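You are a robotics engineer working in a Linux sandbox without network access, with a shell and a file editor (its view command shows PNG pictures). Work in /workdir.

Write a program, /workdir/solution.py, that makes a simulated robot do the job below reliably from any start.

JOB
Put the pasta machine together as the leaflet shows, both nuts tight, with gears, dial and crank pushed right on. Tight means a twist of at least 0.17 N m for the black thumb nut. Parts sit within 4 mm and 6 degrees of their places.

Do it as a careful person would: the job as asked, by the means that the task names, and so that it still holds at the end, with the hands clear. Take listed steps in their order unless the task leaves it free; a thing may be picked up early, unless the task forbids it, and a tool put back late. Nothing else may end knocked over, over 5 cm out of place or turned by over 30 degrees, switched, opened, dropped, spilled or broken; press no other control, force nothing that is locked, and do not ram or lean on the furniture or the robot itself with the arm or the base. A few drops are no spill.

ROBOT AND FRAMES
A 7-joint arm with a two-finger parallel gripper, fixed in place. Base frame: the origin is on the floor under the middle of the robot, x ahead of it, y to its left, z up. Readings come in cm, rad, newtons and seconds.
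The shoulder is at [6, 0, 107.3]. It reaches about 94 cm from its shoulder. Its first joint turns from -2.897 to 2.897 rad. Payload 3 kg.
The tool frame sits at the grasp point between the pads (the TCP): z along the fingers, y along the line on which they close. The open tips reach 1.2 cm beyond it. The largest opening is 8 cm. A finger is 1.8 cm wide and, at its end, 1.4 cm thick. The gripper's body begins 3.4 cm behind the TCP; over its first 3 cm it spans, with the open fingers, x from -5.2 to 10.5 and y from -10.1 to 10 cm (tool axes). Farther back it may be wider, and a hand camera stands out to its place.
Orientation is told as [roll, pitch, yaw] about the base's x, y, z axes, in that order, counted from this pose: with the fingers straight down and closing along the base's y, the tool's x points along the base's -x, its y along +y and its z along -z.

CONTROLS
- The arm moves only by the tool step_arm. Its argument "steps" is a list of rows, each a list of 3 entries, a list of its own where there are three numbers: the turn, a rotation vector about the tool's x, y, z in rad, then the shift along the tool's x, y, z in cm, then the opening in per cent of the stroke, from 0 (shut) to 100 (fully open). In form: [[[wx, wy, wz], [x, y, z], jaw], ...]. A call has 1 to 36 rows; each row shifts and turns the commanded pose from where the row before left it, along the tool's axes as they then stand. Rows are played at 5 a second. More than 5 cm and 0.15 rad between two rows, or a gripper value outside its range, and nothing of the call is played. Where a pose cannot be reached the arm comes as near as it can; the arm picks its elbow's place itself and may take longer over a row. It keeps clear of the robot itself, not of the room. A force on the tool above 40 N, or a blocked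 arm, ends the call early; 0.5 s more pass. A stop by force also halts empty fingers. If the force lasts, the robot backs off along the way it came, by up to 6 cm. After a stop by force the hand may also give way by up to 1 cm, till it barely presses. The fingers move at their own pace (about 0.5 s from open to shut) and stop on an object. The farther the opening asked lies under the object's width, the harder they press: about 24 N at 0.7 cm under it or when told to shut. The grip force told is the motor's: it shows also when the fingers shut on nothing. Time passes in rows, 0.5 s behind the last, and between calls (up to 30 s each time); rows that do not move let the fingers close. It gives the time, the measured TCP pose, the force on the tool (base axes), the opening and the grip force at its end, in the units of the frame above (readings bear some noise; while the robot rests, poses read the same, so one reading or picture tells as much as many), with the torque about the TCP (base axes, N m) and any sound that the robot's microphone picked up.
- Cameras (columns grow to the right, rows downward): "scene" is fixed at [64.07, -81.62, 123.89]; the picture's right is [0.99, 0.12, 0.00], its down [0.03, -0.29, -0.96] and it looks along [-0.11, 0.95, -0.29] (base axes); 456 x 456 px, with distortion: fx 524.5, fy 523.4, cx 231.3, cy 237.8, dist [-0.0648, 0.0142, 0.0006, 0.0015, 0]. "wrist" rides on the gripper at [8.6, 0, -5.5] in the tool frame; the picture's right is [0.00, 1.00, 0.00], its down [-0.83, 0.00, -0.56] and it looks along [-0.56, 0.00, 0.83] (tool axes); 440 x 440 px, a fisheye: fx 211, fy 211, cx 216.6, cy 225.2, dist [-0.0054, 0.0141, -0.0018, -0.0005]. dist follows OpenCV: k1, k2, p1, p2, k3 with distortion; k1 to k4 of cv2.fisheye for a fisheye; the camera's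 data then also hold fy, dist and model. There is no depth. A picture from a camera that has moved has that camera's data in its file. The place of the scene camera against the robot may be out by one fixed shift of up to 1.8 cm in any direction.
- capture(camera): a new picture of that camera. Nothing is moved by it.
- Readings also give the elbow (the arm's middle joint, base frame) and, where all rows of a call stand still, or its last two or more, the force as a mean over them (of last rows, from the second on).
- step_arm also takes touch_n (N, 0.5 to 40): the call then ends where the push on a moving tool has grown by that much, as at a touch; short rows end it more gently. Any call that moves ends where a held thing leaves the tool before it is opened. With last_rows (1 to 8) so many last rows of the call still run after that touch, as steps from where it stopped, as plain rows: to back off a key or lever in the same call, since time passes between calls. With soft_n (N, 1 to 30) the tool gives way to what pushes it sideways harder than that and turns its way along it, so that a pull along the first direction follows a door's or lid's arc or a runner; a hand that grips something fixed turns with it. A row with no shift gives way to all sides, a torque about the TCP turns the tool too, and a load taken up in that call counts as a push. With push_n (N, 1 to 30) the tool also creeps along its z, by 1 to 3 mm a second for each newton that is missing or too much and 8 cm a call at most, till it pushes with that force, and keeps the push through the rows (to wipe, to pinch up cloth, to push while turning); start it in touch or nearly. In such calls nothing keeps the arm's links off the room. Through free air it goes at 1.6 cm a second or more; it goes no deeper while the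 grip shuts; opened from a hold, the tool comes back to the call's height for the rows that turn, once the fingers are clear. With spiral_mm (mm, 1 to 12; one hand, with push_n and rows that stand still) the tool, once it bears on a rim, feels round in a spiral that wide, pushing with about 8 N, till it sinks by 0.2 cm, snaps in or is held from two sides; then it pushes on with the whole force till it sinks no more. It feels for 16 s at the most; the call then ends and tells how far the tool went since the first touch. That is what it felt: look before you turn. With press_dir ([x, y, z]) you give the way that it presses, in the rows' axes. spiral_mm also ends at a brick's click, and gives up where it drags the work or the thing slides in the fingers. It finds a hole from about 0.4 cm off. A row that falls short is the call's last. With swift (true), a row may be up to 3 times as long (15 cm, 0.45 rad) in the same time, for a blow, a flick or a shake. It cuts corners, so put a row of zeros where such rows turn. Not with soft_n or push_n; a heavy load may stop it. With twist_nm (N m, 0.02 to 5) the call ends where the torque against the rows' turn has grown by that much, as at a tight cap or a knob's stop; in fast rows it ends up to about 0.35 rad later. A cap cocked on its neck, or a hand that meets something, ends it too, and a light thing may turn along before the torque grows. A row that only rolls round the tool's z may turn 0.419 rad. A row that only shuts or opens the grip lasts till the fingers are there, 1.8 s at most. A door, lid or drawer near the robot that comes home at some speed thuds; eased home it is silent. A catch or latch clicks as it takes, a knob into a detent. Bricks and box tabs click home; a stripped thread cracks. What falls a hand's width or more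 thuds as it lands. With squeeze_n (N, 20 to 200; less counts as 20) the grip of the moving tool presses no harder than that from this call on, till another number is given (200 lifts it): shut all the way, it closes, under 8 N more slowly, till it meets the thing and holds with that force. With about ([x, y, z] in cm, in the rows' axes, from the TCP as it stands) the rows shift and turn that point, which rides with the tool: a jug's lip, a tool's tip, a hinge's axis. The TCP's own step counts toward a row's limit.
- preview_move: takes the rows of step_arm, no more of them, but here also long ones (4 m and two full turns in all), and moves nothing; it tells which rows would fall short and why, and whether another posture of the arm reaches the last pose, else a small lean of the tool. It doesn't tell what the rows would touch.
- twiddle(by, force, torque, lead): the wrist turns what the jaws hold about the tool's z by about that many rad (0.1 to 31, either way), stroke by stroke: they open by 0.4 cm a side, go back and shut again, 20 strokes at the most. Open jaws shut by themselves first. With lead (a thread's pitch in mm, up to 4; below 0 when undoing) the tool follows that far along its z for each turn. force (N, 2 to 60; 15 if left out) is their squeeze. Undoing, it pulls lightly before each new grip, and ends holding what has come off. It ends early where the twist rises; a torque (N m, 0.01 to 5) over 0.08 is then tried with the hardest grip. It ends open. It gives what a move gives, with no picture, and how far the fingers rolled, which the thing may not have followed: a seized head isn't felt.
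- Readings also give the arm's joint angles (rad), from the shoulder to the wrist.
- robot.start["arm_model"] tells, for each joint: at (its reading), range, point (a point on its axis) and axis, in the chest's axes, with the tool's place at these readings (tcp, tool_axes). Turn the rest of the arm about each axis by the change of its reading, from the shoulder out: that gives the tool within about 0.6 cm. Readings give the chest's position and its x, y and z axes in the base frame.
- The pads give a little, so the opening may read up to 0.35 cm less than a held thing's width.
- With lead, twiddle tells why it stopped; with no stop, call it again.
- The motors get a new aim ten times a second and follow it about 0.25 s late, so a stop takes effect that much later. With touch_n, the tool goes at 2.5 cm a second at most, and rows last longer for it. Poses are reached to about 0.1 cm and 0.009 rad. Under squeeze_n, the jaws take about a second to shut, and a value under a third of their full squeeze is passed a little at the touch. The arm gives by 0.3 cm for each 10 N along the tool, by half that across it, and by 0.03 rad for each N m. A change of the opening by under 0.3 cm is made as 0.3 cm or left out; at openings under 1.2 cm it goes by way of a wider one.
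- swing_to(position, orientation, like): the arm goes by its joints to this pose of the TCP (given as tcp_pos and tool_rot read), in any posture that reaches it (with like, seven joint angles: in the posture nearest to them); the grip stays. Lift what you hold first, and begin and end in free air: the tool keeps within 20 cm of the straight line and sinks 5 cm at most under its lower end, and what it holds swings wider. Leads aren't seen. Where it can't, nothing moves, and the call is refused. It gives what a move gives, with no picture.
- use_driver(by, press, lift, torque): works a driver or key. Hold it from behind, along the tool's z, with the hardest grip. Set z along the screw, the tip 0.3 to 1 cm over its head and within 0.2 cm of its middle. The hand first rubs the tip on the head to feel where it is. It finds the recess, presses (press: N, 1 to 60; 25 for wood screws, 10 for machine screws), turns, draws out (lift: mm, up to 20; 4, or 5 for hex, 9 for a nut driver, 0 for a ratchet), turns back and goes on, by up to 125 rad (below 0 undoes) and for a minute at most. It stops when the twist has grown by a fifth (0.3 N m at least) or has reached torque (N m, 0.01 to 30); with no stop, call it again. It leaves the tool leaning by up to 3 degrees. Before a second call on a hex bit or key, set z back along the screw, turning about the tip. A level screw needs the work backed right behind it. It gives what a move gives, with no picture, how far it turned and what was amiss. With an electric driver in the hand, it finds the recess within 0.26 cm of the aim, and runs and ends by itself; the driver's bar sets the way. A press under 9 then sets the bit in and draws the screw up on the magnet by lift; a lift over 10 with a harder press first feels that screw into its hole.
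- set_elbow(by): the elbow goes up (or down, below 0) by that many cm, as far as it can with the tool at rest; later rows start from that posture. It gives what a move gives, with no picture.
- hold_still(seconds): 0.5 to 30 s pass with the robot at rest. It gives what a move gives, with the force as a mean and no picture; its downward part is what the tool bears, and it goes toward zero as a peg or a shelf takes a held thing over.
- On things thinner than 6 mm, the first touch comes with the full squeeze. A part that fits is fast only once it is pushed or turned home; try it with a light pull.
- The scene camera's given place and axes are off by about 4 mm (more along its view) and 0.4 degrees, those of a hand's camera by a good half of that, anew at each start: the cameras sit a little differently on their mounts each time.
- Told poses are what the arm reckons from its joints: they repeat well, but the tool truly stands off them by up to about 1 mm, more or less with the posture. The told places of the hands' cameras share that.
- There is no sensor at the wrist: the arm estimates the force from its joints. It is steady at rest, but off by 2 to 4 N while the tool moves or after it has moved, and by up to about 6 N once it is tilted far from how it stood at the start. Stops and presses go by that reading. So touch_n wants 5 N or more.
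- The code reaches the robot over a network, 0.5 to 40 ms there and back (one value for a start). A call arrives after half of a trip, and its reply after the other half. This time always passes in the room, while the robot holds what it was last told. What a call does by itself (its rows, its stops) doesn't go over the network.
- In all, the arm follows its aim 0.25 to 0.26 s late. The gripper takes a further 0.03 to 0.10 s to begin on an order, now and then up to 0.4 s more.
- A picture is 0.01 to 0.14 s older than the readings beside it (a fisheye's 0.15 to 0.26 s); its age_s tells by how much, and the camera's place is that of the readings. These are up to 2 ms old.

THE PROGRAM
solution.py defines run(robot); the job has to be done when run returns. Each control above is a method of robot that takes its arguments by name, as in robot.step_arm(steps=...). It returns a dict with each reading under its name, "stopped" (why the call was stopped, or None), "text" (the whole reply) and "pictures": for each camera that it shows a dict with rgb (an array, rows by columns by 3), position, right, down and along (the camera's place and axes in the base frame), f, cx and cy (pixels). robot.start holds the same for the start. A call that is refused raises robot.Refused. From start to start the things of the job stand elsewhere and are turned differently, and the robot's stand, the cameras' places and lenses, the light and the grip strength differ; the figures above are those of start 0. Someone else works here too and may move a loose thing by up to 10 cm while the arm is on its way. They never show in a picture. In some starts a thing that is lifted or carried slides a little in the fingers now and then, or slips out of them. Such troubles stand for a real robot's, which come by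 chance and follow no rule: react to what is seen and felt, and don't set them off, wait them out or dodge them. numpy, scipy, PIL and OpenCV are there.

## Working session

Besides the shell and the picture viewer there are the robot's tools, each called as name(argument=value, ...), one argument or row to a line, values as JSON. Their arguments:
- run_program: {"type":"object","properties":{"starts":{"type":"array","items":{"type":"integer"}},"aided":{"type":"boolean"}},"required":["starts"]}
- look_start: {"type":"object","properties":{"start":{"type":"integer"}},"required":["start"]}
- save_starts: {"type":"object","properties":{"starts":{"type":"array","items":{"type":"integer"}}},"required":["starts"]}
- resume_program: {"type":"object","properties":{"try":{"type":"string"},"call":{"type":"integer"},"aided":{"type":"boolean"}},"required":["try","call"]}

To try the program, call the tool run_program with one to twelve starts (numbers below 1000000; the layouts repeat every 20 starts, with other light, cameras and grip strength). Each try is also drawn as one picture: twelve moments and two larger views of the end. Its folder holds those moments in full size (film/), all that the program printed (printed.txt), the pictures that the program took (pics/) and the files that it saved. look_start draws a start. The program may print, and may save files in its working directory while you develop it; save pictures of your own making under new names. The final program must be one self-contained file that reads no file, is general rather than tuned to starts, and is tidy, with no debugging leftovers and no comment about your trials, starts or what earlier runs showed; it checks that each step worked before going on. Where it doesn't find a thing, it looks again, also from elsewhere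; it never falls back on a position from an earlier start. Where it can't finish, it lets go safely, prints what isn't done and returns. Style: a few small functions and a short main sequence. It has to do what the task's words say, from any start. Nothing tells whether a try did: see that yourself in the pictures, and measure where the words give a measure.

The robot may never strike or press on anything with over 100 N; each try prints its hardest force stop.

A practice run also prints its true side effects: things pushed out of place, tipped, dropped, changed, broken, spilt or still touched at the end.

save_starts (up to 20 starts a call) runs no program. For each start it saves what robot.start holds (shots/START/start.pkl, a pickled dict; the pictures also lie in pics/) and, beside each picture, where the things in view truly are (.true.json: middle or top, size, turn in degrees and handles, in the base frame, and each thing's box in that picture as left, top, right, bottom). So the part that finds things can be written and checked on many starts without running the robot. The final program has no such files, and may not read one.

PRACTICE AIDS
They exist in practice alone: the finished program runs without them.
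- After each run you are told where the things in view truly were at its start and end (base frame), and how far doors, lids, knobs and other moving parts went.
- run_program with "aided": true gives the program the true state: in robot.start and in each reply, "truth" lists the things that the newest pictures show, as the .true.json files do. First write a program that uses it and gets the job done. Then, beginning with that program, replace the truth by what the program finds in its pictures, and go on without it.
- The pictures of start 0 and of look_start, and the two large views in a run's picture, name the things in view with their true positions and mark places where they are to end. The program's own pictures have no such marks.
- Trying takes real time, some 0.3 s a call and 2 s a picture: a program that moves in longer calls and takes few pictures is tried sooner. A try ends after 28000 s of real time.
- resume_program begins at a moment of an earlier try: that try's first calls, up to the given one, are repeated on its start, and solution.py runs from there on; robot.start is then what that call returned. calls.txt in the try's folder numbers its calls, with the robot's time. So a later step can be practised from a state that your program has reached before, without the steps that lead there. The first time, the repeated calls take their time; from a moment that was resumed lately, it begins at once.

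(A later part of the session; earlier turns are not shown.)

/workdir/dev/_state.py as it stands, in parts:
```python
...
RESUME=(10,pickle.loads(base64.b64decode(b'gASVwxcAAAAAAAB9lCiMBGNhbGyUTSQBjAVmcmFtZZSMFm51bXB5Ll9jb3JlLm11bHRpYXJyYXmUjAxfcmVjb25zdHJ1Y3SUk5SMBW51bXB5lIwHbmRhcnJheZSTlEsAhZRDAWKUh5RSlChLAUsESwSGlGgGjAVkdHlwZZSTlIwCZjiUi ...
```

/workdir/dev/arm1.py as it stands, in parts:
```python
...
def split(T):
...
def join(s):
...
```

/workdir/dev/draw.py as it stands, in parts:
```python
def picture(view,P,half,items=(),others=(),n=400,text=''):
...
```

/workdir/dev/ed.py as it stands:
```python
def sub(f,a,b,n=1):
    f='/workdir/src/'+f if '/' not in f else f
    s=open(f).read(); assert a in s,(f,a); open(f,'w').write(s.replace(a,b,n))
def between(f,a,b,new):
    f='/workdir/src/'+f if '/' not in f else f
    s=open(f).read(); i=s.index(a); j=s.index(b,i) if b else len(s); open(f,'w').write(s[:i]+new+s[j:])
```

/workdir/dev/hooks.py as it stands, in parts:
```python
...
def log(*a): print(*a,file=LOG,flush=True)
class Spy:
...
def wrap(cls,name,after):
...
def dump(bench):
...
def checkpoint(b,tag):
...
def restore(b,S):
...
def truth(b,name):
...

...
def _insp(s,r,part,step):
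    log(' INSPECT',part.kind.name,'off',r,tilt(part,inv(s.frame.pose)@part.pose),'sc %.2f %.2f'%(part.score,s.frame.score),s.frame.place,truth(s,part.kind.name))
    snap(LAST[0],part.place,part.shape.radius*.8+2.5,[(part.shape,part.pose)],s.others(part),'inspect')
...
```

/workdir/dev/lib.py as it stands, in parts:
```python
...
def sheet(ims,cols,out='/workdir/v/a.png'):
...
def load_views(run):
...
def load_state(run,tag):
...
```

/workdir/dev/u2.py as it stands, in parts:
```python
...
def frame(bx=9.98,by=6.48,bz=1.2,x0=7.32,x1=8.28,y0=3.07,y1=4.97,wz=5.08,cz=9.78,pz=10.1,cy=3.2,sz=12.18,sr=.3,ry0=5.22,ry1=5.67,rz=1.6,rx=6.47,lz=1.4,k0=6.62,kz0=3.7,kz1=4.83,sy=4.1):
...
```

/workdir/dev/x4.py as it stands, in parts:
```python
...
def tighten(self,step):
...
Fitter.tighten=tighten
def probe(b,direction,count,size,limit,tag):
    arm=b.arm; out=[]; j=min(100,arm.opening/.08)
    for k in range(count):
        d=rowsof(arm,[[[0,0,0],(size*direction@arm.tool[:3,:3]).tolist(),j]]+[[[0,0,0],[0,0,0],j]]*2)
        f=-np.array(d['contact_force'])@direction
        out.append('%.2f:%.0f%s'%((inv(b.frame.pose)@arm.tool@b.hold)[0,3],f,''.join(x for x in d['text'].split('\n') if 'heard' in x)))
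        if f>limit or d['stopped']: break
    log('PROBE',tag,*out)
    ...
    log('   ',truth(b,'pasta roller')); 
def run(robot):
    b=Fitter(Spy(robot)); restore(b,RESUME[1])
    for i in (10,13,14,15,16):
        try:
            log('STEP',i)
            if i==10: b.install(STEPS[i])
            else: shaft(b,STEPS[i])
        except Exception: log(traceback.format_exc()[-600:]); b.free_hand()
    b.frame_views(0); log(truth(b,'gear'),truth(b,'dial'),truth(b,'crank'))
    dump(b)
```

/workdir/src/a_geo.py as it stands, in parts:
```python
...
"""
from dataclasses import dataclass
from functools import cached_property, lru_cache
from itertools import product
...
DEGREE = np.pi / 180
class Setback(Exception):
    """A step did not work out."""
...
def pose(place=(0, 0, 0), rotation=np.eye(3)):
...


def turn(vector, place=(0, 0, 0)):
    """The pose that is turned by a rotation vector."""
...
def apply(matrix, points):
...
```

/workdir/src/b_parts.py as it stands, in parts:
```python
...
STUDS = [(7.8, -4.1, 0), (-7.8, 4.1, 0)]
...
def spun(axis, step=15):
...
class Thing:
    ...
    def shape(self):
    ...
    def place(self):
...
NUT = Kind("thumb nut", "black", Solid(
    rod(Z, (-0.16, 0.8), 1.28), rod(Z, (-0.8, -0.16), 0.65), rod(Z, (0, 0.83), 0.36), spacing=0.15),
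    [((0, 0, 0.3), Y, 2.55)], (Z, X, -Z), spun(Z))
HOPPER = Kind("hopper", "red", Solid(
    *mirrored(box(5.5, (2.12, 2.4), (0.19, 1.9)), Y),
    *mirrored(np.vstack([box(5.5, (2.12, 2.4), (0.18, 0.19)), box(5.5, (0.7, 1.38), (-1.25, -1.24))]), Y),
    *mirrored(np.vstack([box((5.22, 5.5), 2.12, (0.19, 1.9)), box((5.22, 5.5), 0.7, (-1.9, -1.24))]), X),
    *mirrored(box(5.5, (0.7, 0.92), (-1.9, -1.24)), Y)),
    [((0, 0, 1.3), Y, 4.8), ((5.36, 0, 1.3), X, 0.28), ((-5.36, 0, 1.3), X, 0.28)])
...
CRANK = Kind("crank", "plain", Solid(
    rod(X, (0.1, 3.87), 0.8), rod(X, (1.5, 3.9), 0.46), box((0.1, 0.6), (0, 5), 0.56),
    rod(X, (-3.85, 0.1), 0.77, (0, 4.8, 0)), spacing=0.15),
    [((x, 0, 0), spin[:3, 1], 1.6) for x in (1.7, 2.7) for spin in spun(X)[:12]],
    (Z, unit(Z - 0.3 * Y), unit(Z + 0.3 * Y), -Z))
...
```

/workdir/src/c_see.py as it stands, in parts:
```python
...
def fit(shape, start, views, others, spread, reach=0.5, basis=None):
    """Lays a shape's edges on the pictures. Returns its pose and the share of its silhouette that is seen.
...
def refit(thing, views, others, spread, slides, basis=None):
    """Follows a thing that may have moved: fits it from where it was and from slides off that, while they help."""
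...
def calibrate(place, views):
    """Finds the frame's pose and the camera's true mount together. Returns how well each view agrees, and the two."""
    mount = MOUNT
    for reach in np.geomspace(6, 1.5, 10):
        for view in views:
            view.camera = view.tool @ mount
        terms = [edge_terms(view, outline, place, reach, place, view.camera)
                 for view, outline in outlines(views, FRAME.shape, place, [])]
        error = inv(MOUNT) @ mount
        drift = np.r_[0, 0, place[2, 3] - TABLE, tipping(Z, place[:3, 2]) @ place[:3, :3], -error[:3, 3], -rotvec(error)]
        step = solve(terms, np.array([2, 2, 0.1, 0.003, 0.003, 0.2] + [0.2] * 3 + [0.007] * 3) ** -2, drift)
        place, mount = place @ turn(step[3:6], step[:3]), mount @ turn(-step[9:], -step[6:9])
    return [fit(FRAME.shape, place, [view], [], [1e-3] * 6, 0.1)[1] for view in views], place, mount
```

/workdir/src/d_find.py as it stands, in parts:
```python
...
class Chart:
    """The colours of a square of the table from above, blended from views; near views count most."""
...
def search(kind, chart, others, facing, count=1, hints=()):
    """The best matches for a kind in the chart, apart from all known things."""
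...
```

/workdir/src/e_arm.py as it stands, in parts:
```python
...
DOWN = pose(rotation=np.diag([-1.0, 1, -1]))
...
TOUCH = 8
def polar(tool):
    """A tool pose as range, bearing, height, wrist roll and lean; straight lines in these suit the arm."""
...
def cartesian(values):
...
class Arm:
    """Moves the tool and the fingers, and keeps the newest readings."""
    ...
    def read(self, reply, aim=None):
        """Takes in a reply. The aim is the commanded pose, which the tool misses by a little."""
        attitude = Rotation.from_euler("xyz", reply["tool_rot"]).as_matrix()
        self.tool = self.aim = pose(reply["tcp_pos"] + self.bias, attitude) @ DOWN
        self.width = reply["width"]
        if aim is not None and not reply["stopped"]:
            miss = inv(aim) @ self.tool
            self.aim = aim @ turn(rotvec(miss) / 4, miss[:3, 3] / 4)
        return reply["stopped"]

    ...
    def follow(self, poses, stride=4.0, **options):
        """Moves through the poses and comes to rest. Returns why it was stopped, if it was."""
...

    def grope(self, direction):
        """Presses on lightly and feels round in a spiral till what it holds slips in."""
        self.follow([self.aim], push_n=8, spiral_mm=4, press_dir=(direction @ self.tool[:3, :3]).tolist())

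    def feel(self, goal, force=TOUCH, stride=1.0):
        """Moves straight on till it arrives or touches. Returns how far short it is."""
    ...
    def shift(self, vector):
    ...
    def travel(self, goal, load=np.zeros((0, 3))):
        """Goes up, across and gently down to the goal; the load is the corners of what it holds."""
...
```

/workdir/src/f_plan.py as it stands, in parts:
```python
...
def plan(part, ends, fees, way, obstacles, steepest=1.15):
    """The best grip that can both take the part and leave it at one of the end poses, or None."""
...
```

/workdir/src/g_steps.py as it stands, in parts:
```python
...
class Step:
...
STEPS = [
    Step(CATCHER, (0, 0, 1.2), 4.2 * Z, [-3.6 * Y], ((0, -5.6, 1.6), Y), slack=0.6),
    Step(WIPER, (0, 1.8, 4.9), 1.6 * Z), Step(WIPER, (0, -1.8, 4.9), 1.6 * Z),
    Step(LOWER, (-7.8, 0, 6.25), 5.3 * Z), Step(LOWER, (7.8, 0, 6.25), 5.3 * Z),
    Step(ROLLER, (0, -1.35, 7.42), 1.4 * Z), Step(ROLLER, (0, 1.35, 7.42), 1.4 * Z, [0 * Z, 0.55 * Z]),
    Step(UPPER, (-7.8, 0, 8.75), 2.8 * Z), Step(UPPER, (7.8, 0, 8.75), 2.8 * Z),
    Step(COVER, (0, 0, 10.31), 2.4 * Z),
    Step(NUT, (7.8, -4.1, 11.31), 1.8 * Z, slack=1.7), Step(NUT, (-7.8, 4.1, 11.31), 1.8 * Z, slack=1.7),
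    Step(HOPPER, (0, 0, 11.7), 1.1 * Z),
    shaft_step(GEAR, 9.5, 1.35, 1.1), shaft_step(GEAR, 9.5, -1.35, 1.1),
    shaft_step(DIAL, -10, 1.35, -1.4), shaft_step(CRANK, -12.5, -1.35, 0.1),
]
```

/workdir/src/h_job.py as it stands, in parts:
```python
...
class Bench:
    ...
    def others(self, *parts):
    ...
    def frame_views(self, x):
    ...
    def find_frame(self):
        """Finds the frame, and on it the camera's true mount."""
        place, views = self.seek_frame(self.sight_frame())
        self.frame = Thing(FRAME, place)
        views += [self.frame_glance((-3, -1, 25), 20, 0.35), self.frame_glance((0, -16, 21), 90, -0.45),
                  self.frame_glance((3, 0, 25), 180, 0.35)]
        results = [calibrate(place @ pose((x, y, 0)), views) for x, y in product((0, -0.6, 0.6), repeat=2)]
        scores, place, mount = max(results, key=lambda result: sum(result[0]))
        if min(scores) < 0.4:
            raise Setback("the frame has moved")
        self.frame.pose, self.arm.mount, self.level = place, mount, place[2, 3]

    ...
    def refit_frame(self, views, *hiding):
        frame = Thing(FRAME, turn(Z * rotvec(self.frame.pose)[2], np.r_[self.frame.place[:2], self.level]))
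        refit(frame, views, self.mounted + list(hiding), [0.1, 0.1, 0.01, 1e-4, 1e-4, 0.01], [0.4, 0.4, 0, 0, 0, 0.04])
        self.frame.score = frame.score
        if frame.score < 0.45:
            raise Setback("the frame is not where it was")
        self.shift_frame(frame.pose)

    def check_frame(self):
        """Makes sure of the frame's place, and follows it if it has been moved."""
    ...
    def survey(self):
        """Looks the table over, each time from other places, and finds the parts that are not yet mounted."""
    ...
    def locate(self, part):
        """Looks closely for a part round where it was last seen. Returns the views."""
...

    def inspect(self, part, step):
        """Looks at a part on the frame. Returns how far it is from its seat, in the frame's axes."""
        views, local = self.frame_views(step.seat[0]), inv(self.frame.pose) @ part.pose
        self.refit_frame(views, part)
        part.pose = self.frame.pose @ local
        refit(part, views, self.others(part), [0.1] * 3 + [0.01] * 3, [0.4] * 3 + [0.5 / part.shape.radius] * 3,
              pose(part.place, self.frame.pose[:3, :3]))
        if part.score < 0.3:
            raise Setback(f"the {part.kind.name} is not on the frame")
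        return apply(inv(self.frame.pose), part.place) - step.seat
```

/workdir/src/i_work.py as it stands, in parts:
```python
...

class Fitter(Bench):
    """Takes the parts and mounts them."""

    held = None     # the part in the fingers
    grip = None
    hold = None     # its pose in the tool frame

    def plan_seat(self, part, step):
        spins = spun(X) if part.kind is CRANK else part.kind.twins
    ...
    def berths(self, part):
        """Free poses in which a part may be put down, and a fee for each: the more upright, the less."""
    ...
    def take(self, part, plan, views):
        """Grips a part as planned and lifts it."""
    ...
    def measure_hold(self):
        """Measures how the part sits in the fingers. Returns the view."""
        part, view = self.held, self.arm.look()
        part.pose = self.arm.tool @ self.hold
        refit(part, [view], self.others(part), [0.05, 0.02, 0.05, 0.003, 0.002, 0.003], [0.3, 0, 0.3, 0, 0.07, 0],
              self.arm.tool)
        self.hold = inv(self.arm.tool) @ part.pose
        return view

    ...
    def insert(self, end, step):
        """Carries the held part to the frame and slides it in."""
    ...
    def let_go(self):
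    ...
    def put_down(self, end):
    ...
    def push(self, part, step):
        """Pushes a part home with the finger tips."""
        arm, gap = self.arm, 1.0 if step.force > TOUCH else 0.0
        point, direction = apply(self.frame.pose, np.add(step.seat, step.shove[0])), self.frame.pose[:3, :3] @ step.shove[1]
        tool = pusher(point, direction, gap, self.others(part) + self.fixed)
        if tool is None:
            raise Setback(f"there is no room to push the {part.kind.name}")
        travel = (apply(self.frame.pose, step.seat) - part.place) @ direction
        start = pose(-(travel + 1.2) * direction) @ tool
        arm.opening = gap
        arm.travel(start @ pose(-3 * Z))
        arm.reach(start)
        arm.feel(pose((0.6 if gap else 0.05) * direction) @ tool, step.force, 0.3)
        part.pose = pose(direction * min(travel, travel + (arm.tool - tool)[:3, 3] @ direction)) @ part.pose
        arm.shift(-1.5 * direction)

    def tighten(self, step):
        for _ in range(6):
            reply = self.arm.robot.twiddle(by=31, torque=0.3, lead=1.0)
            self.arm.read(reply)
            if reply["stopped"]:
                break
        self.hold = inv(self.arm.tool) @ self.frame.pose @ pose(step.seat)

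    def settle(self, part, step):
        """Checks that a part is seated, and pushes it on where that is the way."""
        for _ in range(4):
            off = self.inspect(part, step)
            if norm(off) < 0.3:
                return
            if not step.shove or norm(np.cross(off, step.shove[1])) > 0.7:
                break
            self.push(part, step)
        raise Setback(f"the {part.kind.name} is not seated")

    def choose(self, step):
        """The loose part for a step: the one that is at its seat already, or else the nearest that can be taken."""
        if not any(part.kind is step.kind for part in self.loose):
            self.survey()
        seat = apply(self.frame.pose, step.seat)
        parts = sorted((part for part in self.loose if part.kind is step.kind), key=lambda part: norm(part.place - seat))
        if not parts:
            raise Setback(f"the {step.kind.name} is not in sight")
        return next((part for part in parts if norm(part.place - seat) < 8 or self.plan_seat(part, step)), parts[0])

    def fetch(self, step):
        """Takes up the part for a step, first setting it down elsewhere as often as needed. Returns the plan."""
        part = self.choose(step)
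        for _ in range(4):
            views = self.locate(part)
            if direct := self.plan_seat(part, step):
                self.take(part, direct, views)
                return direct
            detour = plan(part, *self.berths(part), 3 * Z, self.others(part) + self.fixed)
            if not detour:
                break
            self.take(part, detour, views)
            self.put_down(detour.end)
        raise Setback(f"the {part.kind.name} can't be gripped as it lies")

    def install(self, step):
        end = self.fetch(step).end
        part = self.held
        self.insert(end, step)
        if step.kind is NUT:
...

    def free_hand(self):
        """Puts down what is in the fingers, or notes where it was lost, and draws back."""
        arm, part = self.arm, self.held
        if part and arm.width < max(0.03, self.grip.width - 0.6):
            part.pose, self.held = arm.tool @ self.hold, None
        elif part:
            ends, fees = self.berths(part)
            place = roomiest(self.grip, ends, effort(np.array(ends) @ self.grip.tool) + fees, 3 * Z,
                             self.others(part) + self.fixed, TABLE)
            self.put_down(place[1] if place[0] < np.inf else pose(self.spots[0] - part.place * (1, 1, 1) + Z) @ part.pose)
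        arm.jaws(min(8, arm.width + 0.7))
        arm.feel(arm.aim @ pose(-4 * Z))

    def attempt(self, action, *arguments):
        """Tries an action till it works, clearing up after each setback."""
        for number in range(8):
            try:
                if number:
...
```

```bash
cd /workdir; python3 - <<'P'
exec(open('/workdir/dev/ed.py').read())
sub('c_see.py','np.geomspace(6, 1.5, 10)','np.geomspace(18, 1.5, 30)')
sub('c_see.py','[2, 2, 0.1, 0.003, 0.003, 0.2] + [0.2] * 3 + [0.007] * 3','[2, 2, 0.1, 0.003, 0.003, 0.2, 0.3, 0.3, 0.45] + [0.007] * 3')
sub('h_job.py','for x, y in product((0, -0.6, 0.6), repeat=2)]','for x, y in ((0, 0), (0.5, 0.5), (-0.5, -0.5))]')
sub('h_job.py','if min(scores) < 0.4:','if min(scores) < max(0.35, 0.7 * max(scores)):')
sub('h_job.py','if frame.score < 0.45:','if frame.score < 0.35:')
between('h_job.py','    def inspect',None,'''    def inspect(self, part, step):
        """Looks closely at a part on the frame. Returns the views."""
        views, local = self.frame_views(step.seat[0]), inv(self.frame.pose) @ part.pose
        self.refit_frame(views, part)
        part.pose = self.frame.pose @ local
        if part.kind is CRANK:
            part.pose = max((fit(part.shape, part.pose @ spin, views, self.others(part), [0.2] * 3 + [0.2, 0.02, 0.02])
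                             for spin in spun(X, 10)), key=lambda result: result[1])[0]
        refit(part, views, self.others(part), [0.1] * 3 + [0.01] * 3, [0.4] * 3 + [0.5 / part.shape.radius] * 3,
              pose(part.place, self.frame.pose[:3, :3]))
        return views

    def offset(self, part, step):
        """How far a part is from its seat, in the frame's axes."""
        return apply(inv(self.frame.pose), part.place) - step.seat


''')
sub('b_parts.py','''[((x, 0, 0), spin[:3, 1], 1.6) for x in (1.7, 2.7) for spin in spun(X)[:12]],''','''[(point, spin[:3, 1], 1.57) for point in ((-1.3, 4.8, 0), (1.7, 0, 0)) for spin in spun(X)[:12]],''')
sub('i_work.py','''        refit(part, [view], self.others(part), [0.05, 0.02, 0.05, 0.003, 0.002, 0.003], [0.3, 0, 0.3, 0, 0.07, 0],
              self.arm.tool)''','''        roll = 0.03 if part.kind is CRANK else 0.003
        refit(part, [view], self.others(part), [0.05, 0.02, 0.05, roll, 0.002, 0.003], [0.3, 0, 0.3, 0, 0.07, 0],
              self.arm.tool)''')
sub('i_work.py','''        arm, gap = self.arm, 1.0 if step.force > TOUCH else 0.0
''','''        arm, gap = self.arm, step.gap
''')
sub('i_work.py','arm.feel(pose((0.6 if gap else 0.05) * direction) @ tool, step.force, 0.3)','arm.feel(pose((0.4 if gap else 0.05) * direction) @ tool, TOUCH, 0.3)')
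between('i_work.py','    def settle','    def free_hand','''    def settle(self, part, step):
        """Checks whether a part is seated, and pushes it on where that is the way."""
        for _ in range(4):
            self.inspect(part, step)
            off = self.offset(part, step)
            if part.score > 0.3 and norm(off) < 0.35:
                return True
            if part.score < 0.3 or not step.shove or norm(np.cross(off, step.shove[1])) > 0.7:
                return False
            self.push(part, step)

    def choose(self, step):
        """The loose part for a step: the one that is at its seat already, or else the nearest that can be taken."""
        if not any(part.kind is step.kind for part in self.loose):
            self.survey()
        parts = [part for part in self.loose if part.kind is step.kind]
        parts.sort(key=lambda part: norm(self.offset(part, step)))
        if not parts:
            raise Setback(f"the {step.kind.name} is not in sight")
        return next((part for part in parts if norm(self.offset(part, step)) < 8 or self.plan_seat(part, step)), parts[0])

    def fetch(self, part, step):
        """Takes up the part for a step, first setting it down elsewhere as often as needed. Returns where it is to go."""
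        for _ in range(4):
            on_frame = norm(self.offset(part, step)) < 4.5 and part.score > 0.45
            views = self.inspect(part, step) if on_frame else self.locate(part)
            if direct := self.plan_seat(part, step):
                self.take(part, direct, views)
                return direct.end
            detour = plan(part, *self.berths(part), 3 * Z, self.others(part) + self.fixed)
            if not detour:
                break
            self.take(part, detour, views)
            self.put_down(detour.end)
        raise Setback(f"the {part.kind.name} can't be gripped as it lies")

    def install(self, step):
        part = self.choose(step)
        if norm(self.offset(part, step)) > 4.5 or not self.settle(part, step):
            self.insert(self.fetch(part, step), step)
            if step.kind is NUT:
                self.tighten(step)
            self.let_go()
            if not self.settle(part, step):
                raise Setback(f"the {part.kind.name} is not seated")
        self.loose.remove(part)
        self.mounted.append(part)

''')
sub('/workdir/dev/hooks.py',"log(' INSPECT',part.kind.name,'off',r,","log(' INSPECT',part.kind.name,'off',s.offset(part,step),")
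s=open('/workdir/dev/x4.py').read()
s=s[:s.index('def probe')]+'''def run(robot):
    b=Fitter(Spy(robot)); restore(b,RESUME[1]); b.homes=[]
    for i in (10,13,14,15,16):
        try:
            log('STEP',i); checkpoint(b,i); b.attempt(b.install,STEPS[i])
        except Exception: log(traceback.format_exc()[-600:]); b.free_hand()
    checkpoint(b,17); b.frame_views(0); log(truth(b,'gear'),truth(b,'dial'),truth(b,'crank'))
    dump(b)
'''
open('/workdir/dev/x4.py','w').write(s)
P
sed -i 's/for number in range(8):/for number in range(ATTEMPTS):/' src/i_work.py; sed -i 's/^class Fitter(Bench):/ATTEMPTS = 8\n\n\nclass Fitter(Bench):/' src/i_work.py; echo "ATTEMPTS=4" >> dev/hooks.py
cat > /tmp/a.py <<'E'
exec(open('/workdir/dev/lib.py').read())
V,T,D=load_views('runs/021_start22'); b=load_state('runs/020_start22',13)
c=[p for p in b.loose if p.kind is CRANK][0]; t=time.time()
f=search(CRANK,Chart([V[446],V[448]],c.place,19),b.others(c),b.frame.pose[:3,0],hints=[c.pose])[0]; print(f.place,f.score,f.pose[2,:3],time.time()-t)
c.pose=f.pose
b.mounted+=[Thing(s.kind,b.frame.pose@pose(s.seat)) for s in STEPS[12:16]]; b.loose=[c]; t=time.time()
r=b.plan_seat(c,STEPS[16]); L=inv(b.frame.pose)@r.end; print(r.grip.tool[:3,3],r.room,(r.start@r.grip.tool)[:3,2],L[:3,3],L[:3,1],(L@r.grip.tool)[:3,:3].T,time.time()-t)
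E
OMP_NUM_THREADS=1 python3 /tmp/a.py; dev/resume.sh runs/020_start22 10 dev/x4.py
```

```text
[ 9.278 59.348 77.459] 0.8384334707996233 [ 0.006 -0.277  0.961] 6.0084569454193115
[-1.507  4.6    0.746] 0.2519401586790678 [ 0.091 -0.249 -0.964] [-12.5   -1.35   7.42] [-0.  1.  0.] [[ 0.966 -0.067  0.25 ]
 [ 0.    -0.966 -0.259]
 [ 0.259  0.25  -0.933]] 4.389193296432495call 292
```

resume_program(
  try="020_start22",
  call=292,
  aided=true,
)

```text
start 22: the program ran to its end; ended at 1132 s after 231 calls; force stops 0; side effects: none; picture: runs/022_start22/film.png
truly, at the start (base frame, cm): pasta machine frame middle [37.0, 32.5, 80.6], turned -21.0 degrees; lower bearing middle [18.3, 54.2, 76.5], turned -176.0 degrees; upper bearing middle [13.1, 71.2, 76.5], turned 134.0 degrees; roller wiper middle [22.6, 61.5, 76.4], turned -45.0 degrees; pasta roller middle [69.7, 13.5, 76.9], turned -146.0 degrees; brass gear middle [51.0, 10.5, 76.9], turned 119.0 degrees; lower bearing middle [10.5, 44.5, 76.5], turned -96.0 degrees; upper bearing middle [22.3, 50.6, 76.5], turned -45.0 degrees; roller wiper middle [26.2, 65.1, 76.4], turned -45.0 degrees; pasta roller middle [74.8, 16.6, 76.9], turned -146.0 degrees; brass gear middle [54.1, 5.4, 76.9], turned 119.0 degrees; thickness dial middle [5.4, 51.9, 77.2], turned 133.0 degrees; pasta crank middle [10.6, 60.0, 76.9], turned -135.0 degrees; roller cover middle [61.4, 10.7, 76.4], turned -58.0 degrees; feed hopper middle [56.2, 40.7, 77.2], turned -45.0 degrees; flour catcher middle [44.5, 52.3, 76.6], turned -45.0 degrees
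truly, at the end (base frame, cm): pasta machine frame middle [37.0, 32.4, 80.6], turned -21.0 degrees; lower bearing middle [44.2, 29.7, 80.7], turned 159.0 degrees; upper bearing middle [44.2, 29.7, 83.2], turned 159.0 degrees; roller wiper middle [37.6, 34.2, 79.4], turned -21.0 degrees; pasta roller middle [36.3, 31.2, 81.9], turned 69.0 degrees; brass gear middle [46.2, 30.4, 81.9], turned -111.0 degrees; lower bearing middle [29.6, 35.3, 80.7], turned 159.0 degrees; upper bearing middle [29.6, 35.3, 83.2], turned -21.0 degrees; pasta roller middle [37.3, 33.8, 81.9], turned -111.0 degrees; brass gear middle [45.3, 27.8, 81.9], turned 69.0 degrees; thickness dial middle [27.9, 37.4, 81.9], turned 71.0 degrees; pasta crank middle [24.7, 35.7, 79.4], turned -180.0 degrees; roller cover middle [36.9, 32.5, 84.8], turned -21.0 degrees; feed hopper middle [56.2, 40.7, 77.2], turned -45.0 degrees; flour catcher middle [36.9, 32.1, 77.0], turned -21.0 degrees; black thumb nut middle [42.8, 25.8, 85.8], turned -61.0 degrees
```

```bash
cd /workdir; R=$(ls -d runs/022*); ls -la --time-style=full-iso $R/{log.txt,solution.py} | cut -c25-; grep -E "STEP|STROKE|SLOW|FREE|open|PROBE|INSPECT|SETB|Error|NONE|plan|locate|TRUE|track|lacking|put_d" $R/log.txt | cut -c1-230
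```

```text
 16784 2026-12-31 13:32:00.714838557 +0000 runs/022_start22/log.txt
 74156 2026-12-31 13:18:48.435071153 +0000 runs/022_start22/solution.py
STEP 10
 plan thumb nut w 2.55 tcp in part [-0.   0.   0.9] picktilt 14 room 0.48 lean [-0.  0.] cam [-0. -1.] end [ 7.8  -4.1  11.31]
 locate thumb nut [53.51 -1.79 75.32] tilt 13.0
 plan thumb nut w 2.55 tcp in part [-0.   0.   0.9] picktilt 13 room 0.50 lean [-0.  0.] cam [-0. -1.] end [ 7.8  -4.1  11.31]
 track thumb nut [ 7.85 -4.   16.07] [-0.1  0.2 -0.1] hold [0.05 0.   1.15] frame [36.96 32.39 74.52] sc 0.57 0.72
 track thumb nut [ 7.81 -3.98 13.07] [ 4.2 -0.2  0. ] hold [-0.05  0.01  1.18] frame [36.95 32.38 74.52] sc 0.69 0.72
 lacking 0.49
 lacking 0.49
STROKE 0 0.59->-1.69 Tz 0.06 0.05 0.06 F [-0.7 -0.6 -0.2] drift [-0.03 -0.09  0.03] w 2.35  []
STROKE 1 3.30->-1.71 Tz 0.02 0.02 -0.04 F [-1.3 -3.   0.6] drift [-0.11 -0.05 -0.07] w 2.33  []
STROKE 2 3.30->-1.70 Tz 0.02 0.02 0.13 F [-2.8 -1.8  0.4] drift [-0.1  -0.02 -0.08] w 2.33  []
STROKE 3 3.30->-1.71 Tz -0.05 -0.06 0.07 F [-2.7 -1.7  0.5] drift [-0.1   0.01 -0.01] w 2.33  []
STROKE 4 3.30->-1.70 Tz 0.07 0.07 -0.01 F [-2.5  1.3  0.6] drift [-0.1   0.   -0.02] w 2.33  []
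STROKE 5 3.30->-1.70 Tz 0.03 0.05 -0.08 F [-2.5 -2.1  0.5] drift [-0.09 -0.02 -0.05] w 2.33  []
STROKE 6 3.30->-1.71 Tz -0.07 -0.06 -0.02 F [-2.3 -2.9  0.2] drift [-0.09 -0.02 -0.03] w 2.33  []
STROKE 7 3.30->-1.71 Tz 0.11 0.14 0.07 F [-3.8 -2.8  0.3] drift [-0.09 -0.02 -0.01] w 2.33  []
STROKE 8 3.31->2.83 Tz -0.02 -0.02 0.06 F [-2.1  0.1  0. ] drift [ 0.01 -0.07 -0.06] w 2.33 stopped in row 3: the torque grew by the amount as []
STROKE 9 3.31->0.76 Tz 0.03 0.11 -0.06 F [-0.8  0.2  0.6] drift [-0.02  0.02  0.03] w 2.35 stopped in row 8: the torque grew by the amount as []
SLOW 2.466:0.25 2.424:0.10 2.384:0.10 2.344:0.20 2.300:0.04 2.266:0.16 2.218:0.04 2.180:-0.10 2.144:0.01 2.105:0.13 2.068:0.31 2.031:0.34
open [-0.05, 0.01, 0.08]
FREE 1.980:0.04 1.941:-0.02 1.900:0.04 1.865:0.07 1.824:0.05 1.783:0.10
 INSPECT thumb nut off [ 0.05 -0.01 -0.04] [0. 0. 0.] sc 0.77 0.82 [36.91 32.39 74.52] TRUE frame [36.9, 32.5] -21.0 | [ 7.82 -4.18 11.3 ] y-41 t0
STEP 13
 plan gear w 1.5 tcp in part [1.41 0.   0.58] picktilt 15 room 0.45 lean [15. 29.] cam [ 1. -0.] end [9.5  1.35 7.42]
 locate gear [50.98 10.38 76.9 ] tilt 2.0
 plan gear w 1.5 tcp in part [1.41 0.   0.58] picktilt 15 room 0.39 lean [15. 29.] cam [ 1. -0.] end [9.5  1.35 7.42]
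 track gear [14.94  1.45  7.5 ] [-0.1 -0.  -0.1] hold [-1.24  0.    0.91] frame [36.61 32.5  74.52] sc 0.46 0.76
 track gear [12.38  1.41  7.5 ] [-0.1 -0.  -0. ] hold [-1.26  0.    0.89] frame [36.65 32.5  74.52] sc 0.49 0.74
 lacking 0.24
 lacking 0.24
 INSPECT gear off [-0.1   0.02 -0.03] [-0.  -0.2  0.1] sc 0.79 0.85 [36.95 32.37 74.52] TRUE frame [36.9, 32.5] -21.0 | [9.47 1.28 7.4 ] y-90 t90
STEP 14
 plan gear w 1.5 tcp in part [1.46 0.   0.77] picktilt 14 room 0.59 lean [ 15. -29.] cam [-1. -0.] end [ 9.5  -1.35  7.42]
 locate gear [54.12  5.29 77.02] tilt 1.0
 plan gear w 1.5 tcp in part [1.46 0.   0.77] picktilt 14 room 0.57 lean [ 15. -29.] cam [-1. -0.] end [ 9.5  -1.35  7.42]
 track gear [14.65 -1.36  7.39] [ 0.  -0.2 -0.3] hold [ 1.19 -0.    1.14] frame [36.97 32.32 74.52] sc 0.60 0.91
 track gear [12.42 -1.27  7.48] [ 0.  -0.2 -0.4] hold [1.18 0.   1.13] frame [36.98 32.31 74.52] sc 0.46 0.92
 lacking -0.14
 lacking -0.14
 INSPECT gear off [-0.06 -0.04 -0.  ] [ 0.1 -0.3 -0.2] sc 0.73 0.84 [36.94 32.38 74.52] TRUE frame [36.9, 32.5] -21.0 | [9.47 1.28 7.4 ] y-90 t90; [ 9.47 -1.51  7.4 ] y90 t90
STEP 15
 plan dial w 3.2 tcp in part [-0.28  0.    0.29] picktilt 17 room 0.30 lean [-15.  43.] cam [1. 0.] end [-10.     1.35   7.42]
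 locate dial [ 5.44 51.84 77.29] tilt 3.0
 plan dial w 3.2 tcp in part [-0.41  0.   -0.77] picktilt 18 room 0.32 lean [-15.  29.] cam [1. 0.] end [-10.     1.35   7.42]
 track dial [-15.33   1.28   7.42] [ 0.3  2.7 -1.5] hold [0.03 0.01 0.86] frame [36.92 32.32 74.52] sc 0.80 0.64
 track dial [-12.92   1.34   7.42] [0.  0.2 0.3] hold [0.02 0.01 0.87] frame [36.9  32.3  74.52] sc 0.80 0.56
 lacking 0.03
 lacking 0.03
 INSPECT dial off [0.05 0.02 0.08] [0.1 0.6 0.5] sc 0.71 0.83 [37.   32.43 74.52] TRUE frame [36.9, 32.5] -21.0 | [-9.94  1.33  7.4 ] y91 t90
STEP 16
 plan crank w 1.57 tcp in part [-1.3  4.8  0.3] picktilt 0 room 0.81 lean [ -0. -15.] cam [1. 0.] end [-12.5   -1.35   7.42]
 locate crank [ 8.94 58.21 76.97] tilt 0.0
 plan crank w 1.57 tcp in part [-1.3  4.8  0.3] picktilt 0 room 0.88 lean [ -0. -15.] cam [1. 0.] end [-12.5   -1.35   7.42]
 track crank [-17.71  -1.4    7.52] [14.6  0.1 -0. ] hold [1.24 4.81 0.3 ] frame [36.94 32.44 74.52] sc 0.78 0.82
 track crank [-15.36  -1.37   7.49] [14.6  0.1  0.1] hold [1.23 4.81 0.3 ] frame [36.94 32.44 74.52] sc 0.73 0.71
 lacking -0.22
 lacking -0.22
 INSPECT crank off [-0.37  0.04 -0.18] [-86.2  -0.2  -1.4] sc 0.84 0.80 [36.97 32.44 74.52] TRUE frame [36.9, 32.5] -21.0 | [-12.74  -1.14   4.9 ] y-123 t92
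 INSPECT crank off [-0.24 -0.05 -0.13] [-89.3  -1.2  -1.8] sc 0.87 0.82 [37.03 32.37 74.52] TRUE frame [37.0, 32.4] -21.0 | [-12.67  -1.33   4.9 ] y-159 t92
TRUE frame [37.0, 32.4] -21.0 | [9.31 1.43 7.4 ] y-90 t90; [ 9.4  -1.32  7.4 ] y90 t90 TRUE frame [37.0, 32.4] -21.0 | [-10.29   1.41   7.4 ] y92 t90 TRUE frame [37.0, 32.4] -21.0 | [-12.67  -1.33   4.9 ] y-159 t92
```

```bash
cd /workdir
cat > /tmp/a.py <<'E'
exec(open('/workdir/dev/lib.py').read())
V,T,D=load_views('runs/022_start22')
last=None; ax=turn(Z*-21*DEGREE)[:3,0]
for n in sorted(T):
    f=[t for t in T[n] if t['name']=='pasta machine frame']
    if not f or n<400: continue
    s=' '.join('%s %.2f'%(t['name'][-4:],(np.array(t['centre'])-f[0]['centre'])@ax) for t in T[n] if any(k in t['name'] for k in('gear','dial','crank','pasta roller')) and norm(np.array(t['centre'])-f[0]['centre'])<19)
    if s!=last: print(n,f[0]['centre'][:2],s)
    last=s
b=load_state('runs/022_start22',17); ns=sorted(V)
sheet([picture(V[n],apply(b.frame.pose,(-11,0,6.5)),5,[],[],400,str(n)) for n in (ns[-6],ns[-5],ns[-3])],3)
E
OMP_NUM_THREADS=1 python3 /tmp/a.py; sed -n '/track crank/,$p' runs/022_start22/log.txt | grep -E "^   [0-9]" | cut -c1-150 | head -18
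```

```text
404 [36.9, 32.5] ller 0.13 ller 0.13
421 [36.9, 32.5] ller 0.13 gear 14.65 ller 0.13
423 [36.9, 32.5] ller 0.13 gear 12.09 ller 0.13
430 [36.9, 32.5] ller 0.03 gear 9.47 ller 0.04
447 [36.9, 32.5] ller 0.03 gear 9.47 ller 0.04 gear 14.78
449 [36.9, 32.5] ller 0.03 gear 9.47 ller 0.04 gear 12.50
456 [36.9, 32.5] ller -0.09 gear 9.47 ller 0.04 gear 9.47
473 [36.9, 32.5] ller -0.09 gear 9.47 ller 0.04 gear 9.47 dial -15.19
475 [36.9, 32.5] ller -0.09 gear 9.47 ller 0.04 gear 9.47 dial -12.85
482 [36.9, 32.5] ller -0.09 gear 9.56 ller 0.13 gear 9.56 dial -9.94
499 [36.9, 32.5] ller -0.09 gear 9.56 ller 0.13 gear 9.56 dial -9.94 rank -17.74
501 [36.9, 32.5] ller -0.09 gear 9.56 ller 0.13 gear 9.56 dial -9.94 rank -15.40
507 [36.9, 32.5] ller 0.22 gear 9.56 ller 0.13 gear 9.75 dial -9.97 rank -12.74
516 [37.0, 32.4] ller -0.22 gear 9.31 ller -0.22 gear 9.40 dial -10.29 rank -12.67
   500 t1087 5 8 [22.65 41.55 83.48] F [-1.8 -0.4  0.3] w 1.48 28.2 
   502 t1089 3 8 [22.64 41.56 83.47] F [-1.6 -0.2  0.6] w 1.48 27.7 
   503 t1092 13 8 [25.54 40.45 83.44] F [-5.9  1.2  1.1] w 1.5 27.2 
   504 t1094 5  [25.54 40.45 83.43] F [-2.1 -0.1  1.2] w 2.28 0.0 
   505 t1096 7 8 [25.3  39.42 87.3 ] F [0.2 0.4 1.4] w 2.28 0.2 
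   506 t1100 17  [24.1  33.85 92.24] F [ 1.1 -0.6  1.2] w 8.01 0.1 
   508 t1103 10  [20.89 47.95 91.49] F [ 0.7 -1.   1.1] w 8.01 0.1 
   510 t1108 10  [20.65 37.38 92.28] F [-0.4  0.9  2.1] w 1.21 0.0 
   511 t1112 10 8 [20.62 37.36 85.  ] F [ 0.6 -0.7  2.5] w 1.21 0.0 
   512 t1114 5 8 [21.38 37.08 82.12] F [-1.6 -0.5  2.5] w 1.21 0.0 
   513 t1116 9 8 [23.   36.52 82.2 ] F [-8.5  2.1  2.1] w 1.09 0.0 
   514 t1118 4 25 [21.83 36.89 82.19] F [ 0.1 -1.2  2.6] w 1.21 0.0 
   515 t1120 11  [24.07 33.77 92.22] F [-1.4 -0.3  1.7] w 7.96 0.1 
   517 t1123 10  [20.88 47.86 91.5 ] F [-0.2 -1.3  1.8] w 7.96 0.0 
   520 t1130 16  [35.86 29.24 91.57] F [-0.8  0.9  0.8] w 7.96 0.0 
   522 t1132 7  [47.63 37.61 91.55] F [-1.1 -1.4  1.4] w 7.96 0.0 
```

View /workdir/v/a.png

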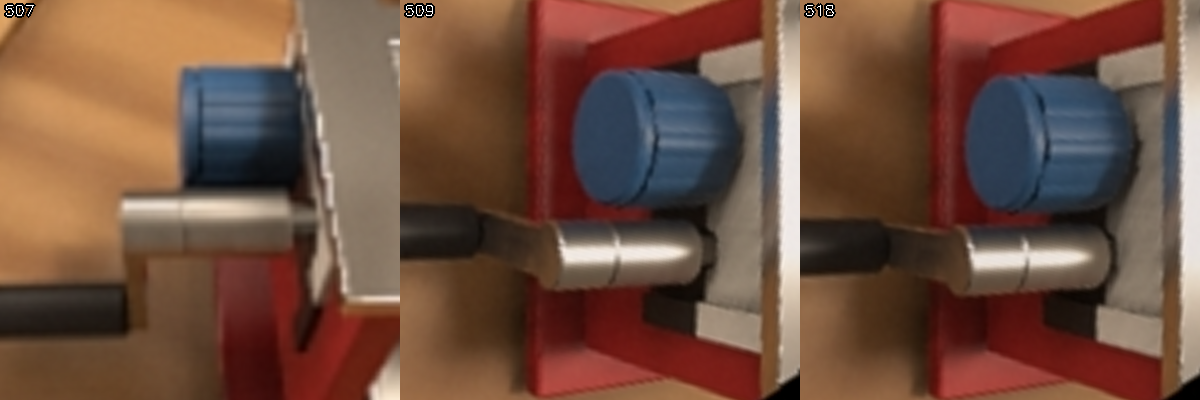

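```bash
cd /workdir; python3 - <<'P'
exec(open('/workdir/dev/ed.py').read())
sub('e_arm.py','''        self.width = reply["width"]
''','''        self.width, self.twist = reply["width"], reply["wrist_torque"][2]
''')
sub('e_arm.py','''    def grope(self''','''    def roll(self, angle, **options):
        """Rolls the tool about its own axis. Returns why it was stopped, if it was."""
        count = int(abs(angle) / 0.4) + 1
        rows = [[[0, 0, step], [0, 0, 0], self.opening / 0.08] for step in [angle / count] * count + [0, 0]]
        return self.read(self.robot.step_arm(steps=rows, **options), self.aim @ turn(Z * angle))

    def mean_twist(self):
        """The torque against rolling on, as a mean over a few small steps."""
        twists = []
        for _ in range(7):
            self.roll(0.04)
            twists.append(self.twist)
        return np.mean(twists)

    def grope(self''')
between('i_work.py','    def tighten','    def choose','''    def tighten(self, nut):
        """Screws a nut down its stud, stroke by stroke, till the wrist feels that it is tight."""
        arm, felt = self.arm, 0
        start = cartesian(np.r_[polar(pose(np.r_[nut.place[:2], self.level + 12.4]) @ DOWN)[:3], 3.3, 0, 0, 0])
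        arm.opening = 3.6
        arm.travel(start)
        idle = arm.mean_twist()
        for stroke in range(16):
            arm.opening = 3.6
            arm.roll(polar(arm.tool)[3] - 3.3)
            arm.follow([start])
            arm.jaws(0)
            if not 2 < arm.width < 2.8:
                raise Setback("the thumb nut is not in the fingers")
            arm.follow([arm.aim @ pose(0.08 * Z)])
            stopped = arm.roll(4.7, twist_nm=0.3)
            if stopped or arm.twist - idle > 0.15 or stroke > 9:
                felt = arm.mean_twist() - idle
            arm.jaws(3.6)
            if felt > (0.26 if stroke < 12 else 0.2):
                nut.pose = pose(np.r_[nut.place[:2], self.level + 11.3])
                return arm.shift(3 * Z)
        raise Setback("the thumb nut does not get tight")

    def settle(self, part, step, fresh):
        """Checks whether a part is seated, and screws or pushes it on where that is the way.

        A nut is always screwed on, and a fresh crank, which swings when it is let go, is always pushed.
        """
        pending = part.kind is NUT or part.kind is CRANK and fresh
        for _ in range(4):
            self.inspect(part, step)
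            off = self.offset(part, step)
            if part.score > 0.3 and norm(off) < 0.35 and not pending:
                return True
            if part.score < 0.3 or not step.shove or norm(np.cross(off, step.shove[1])) > 0.7:
                return False
            if part.kind is NUT:
                self.tighten(part)
            else:
                self.push(part, step)
            pending = False

''')
between('i_work.py','    def install','    def free_hand','''    def install(self, step):
        part = self.choose(step)
        if norm(self.offset(part, step)) > 4.5 or not self.settle(part, step, False):
            self.insert(self.fetch(part, step), step)
            self.let_go()
            if not self.settle(part, step, True):
                raise Setback(f"the {part.kind.name} is not seated")
        self.loose.remove(part)
        self.mounted.append(part)

    def review(self, step):
        """Checks a mounted part again, and mounts it anew if it has come off."""
        for part in [part for part in self.mounted if part.kind is step.kind and norm(self.offset(part, step)) < 1]:
            self.mounted.remove(part)
            self.loose.append(part)
        self.install(step)

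''')
between('g_steps.py','    Step(NUT, (7.8','    Step(HOPPER','''    *(Step(NUT, stud + 11.3 * Z, 1.9 * Z, shove=(0.8 * Z, -Z), slack=0.9) for stud in STUDS),
''')
sub('g_steps.py','GEAR, 9.5','GEAR, 9.55',2); sub('g_steps.py','DIAL, -10,','DIAL, -10.07,')
open('/workdir/src/z_main.py','w').write('''def run(robot):
    fitter = Fitter(robot)
    tasks = [("finding the frame", fitter.find_frame), ("finding the parts", fitter.survey)]
    tasks += [(f"mounting the {step.kind.name}", partial(fitter.install, step)) for step in STEPS]
    tasks += [(f"checking the {step.kind.name}", partial(fitter.review, step)) for step in STEPS[-5:]]
    while tasks and fitter.attempt(tasks[0][1]):
        tasks.pop(0)
    fitter.withdraw()
    print("Not done: " + ", ".join(name for name, _ in tasks) if tasks else "The pasta machine is put together.")
''')
sub('a_geo.py','cached_property, lru_cache','cached_property, lru_cache, partial')
between('i_work.py','    def attempt',None,'''    def attempt(self, action):
        """Tries an action, clearing up after each setback. Returns whether it worked."""
        for number in range(ATTEMPTS):
            try:
                if number:
                    self.free_hand()
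                if number and self.surveys:
                    self.check_frame()
                action()
                return True
            except (Setback, self.arm.robot.Refused) as setback:
                print(f"Setback: {setback}")
                if self.grip:
                    self.grip.cost += 0.1
        return False

    def withdraw(self):
        """Ends with empty fingers, well clear of the machine."""
        for _ in range(3):
            with suppress(Setback, self.arm.robot.Refused):
                self.free_hand()
                break
        self.arm.shift(8 * Z)


''')
sub('a_geo.py','from dataclasses','from contextlib import suppress\nfrom dataclasses')
open('/workdir/dev/x2.py','w').write('''def _mt(s,r): log(' TWIST %.2f w%.2f'%(r,s.width))
wrap(Arm,'mean_twist',_mt)
_jaws=Arm.jaws; EXTRA=[1]
def jaws(s,o):
    if o==3.6 and EXTRA[0] and getattr(s,'lastmt',0)>0.28:
        EXTRA[0]=0; log(' TWIST extra'); p=polar(s.tool)[3]
        if p<0: _jaws(s,3.6); s.roll(p-3.3); _jaws(s,0)
        s.mean_twist(); s.roll(0.8); s.mean_twist()
    _jaws(s,o)
Arm.jaws=jaws
wrap(Arm,'mean_twist',lambda s,r:setattr(s,'lastmt',r))
def run(robot):
    b=Fitter(Spy(robot)); first=0
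    try:
        if 'RESUME' in globals(): first=RESUME[0]; restore(b,RESUME[1])
        else: assert b.attempt(b.find_frame) and b.attempt(b.survey)
        for i,step in list(enumerate(STEPS+STEPS[-5:]))[first:]:
            checkpoint(b,i); log('STEP',i,step.kind.name,'real %.0f cpu %.0f'%(time.time()-T0,time.process_time()))
            assert b.attempt(partial(b.install if i<17 else b.review,step))
        b.withdraw(); log('DONE'); print('DONE')
    except Exception: log(traceback.format_exc()[-600:]); print(traceback.format_exc()[-100:])
    dump(b)
T0=time.time()
''')
P
sed -i 's/^ATTEMPTS=4/ATTEMPTS=5/' dev/hooks.py
cat > dev/sum.sh <<'E'
#!/bin/bash
# short digest of runs
for R in "$@"; do echo "== $R"; python3 - $R/log.txt <<'P'
import sys,re
out=[]
for l in open(sys.argv[1]):
    l=l.strip()
    if l.startswith('STEP'): w=l.split(); out.append('\n'*(len(out)>0 and 0)+'|%s'%w[1]); last=l
    elif l.startswith('SETBACK'): out.append('\n  !'+re.sub(r'; the commanded.*','',l[8:70]))
    elif l.startswith('INSPECT'):
        o=[float(x) for x in re.search(r'off \[([^]]*)\]',l).group(1).split()]; s=re.search(r'sc (\S+) (\S+)',l).groups()
        n=sum(x*x for x in o)**.5
        out.append('%.2f'%n if n<.25 and min(map(float,s))>.5 else '(%s sc%s/%s)'%(','.join('%.2f'%x for x in o),*s))
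    elif l.startswith('TWIST'): out.append('T'+l.split()[1])
    elif ' spiral ' in l: out.append('spiral')
    elif l.startswith(('put_down','plan NONE','DONE')) or 'Error' in l: out.append('<'+l[:60]+'>')
    elif l.startswith('survey'): out.append('<survey %d min %.2f>'%(l.count("', "),min(map(float,re.findall(r"', ([\d.]+)\)",l)),default=0)))
    elif 'heard' in l and 'left the tool' not in l: out.append('<'+l[l.index('heard'):]+'>')
print(*out); print(last if 'last' in dir() else '')
P
done
E
chmod +x dev/sum.sh; dev/build.sh dev/draw.py dev/hooks.py dev/x2.py; python3 -c "import solution"; rm -f log.txt
```

```text
(no output)
```

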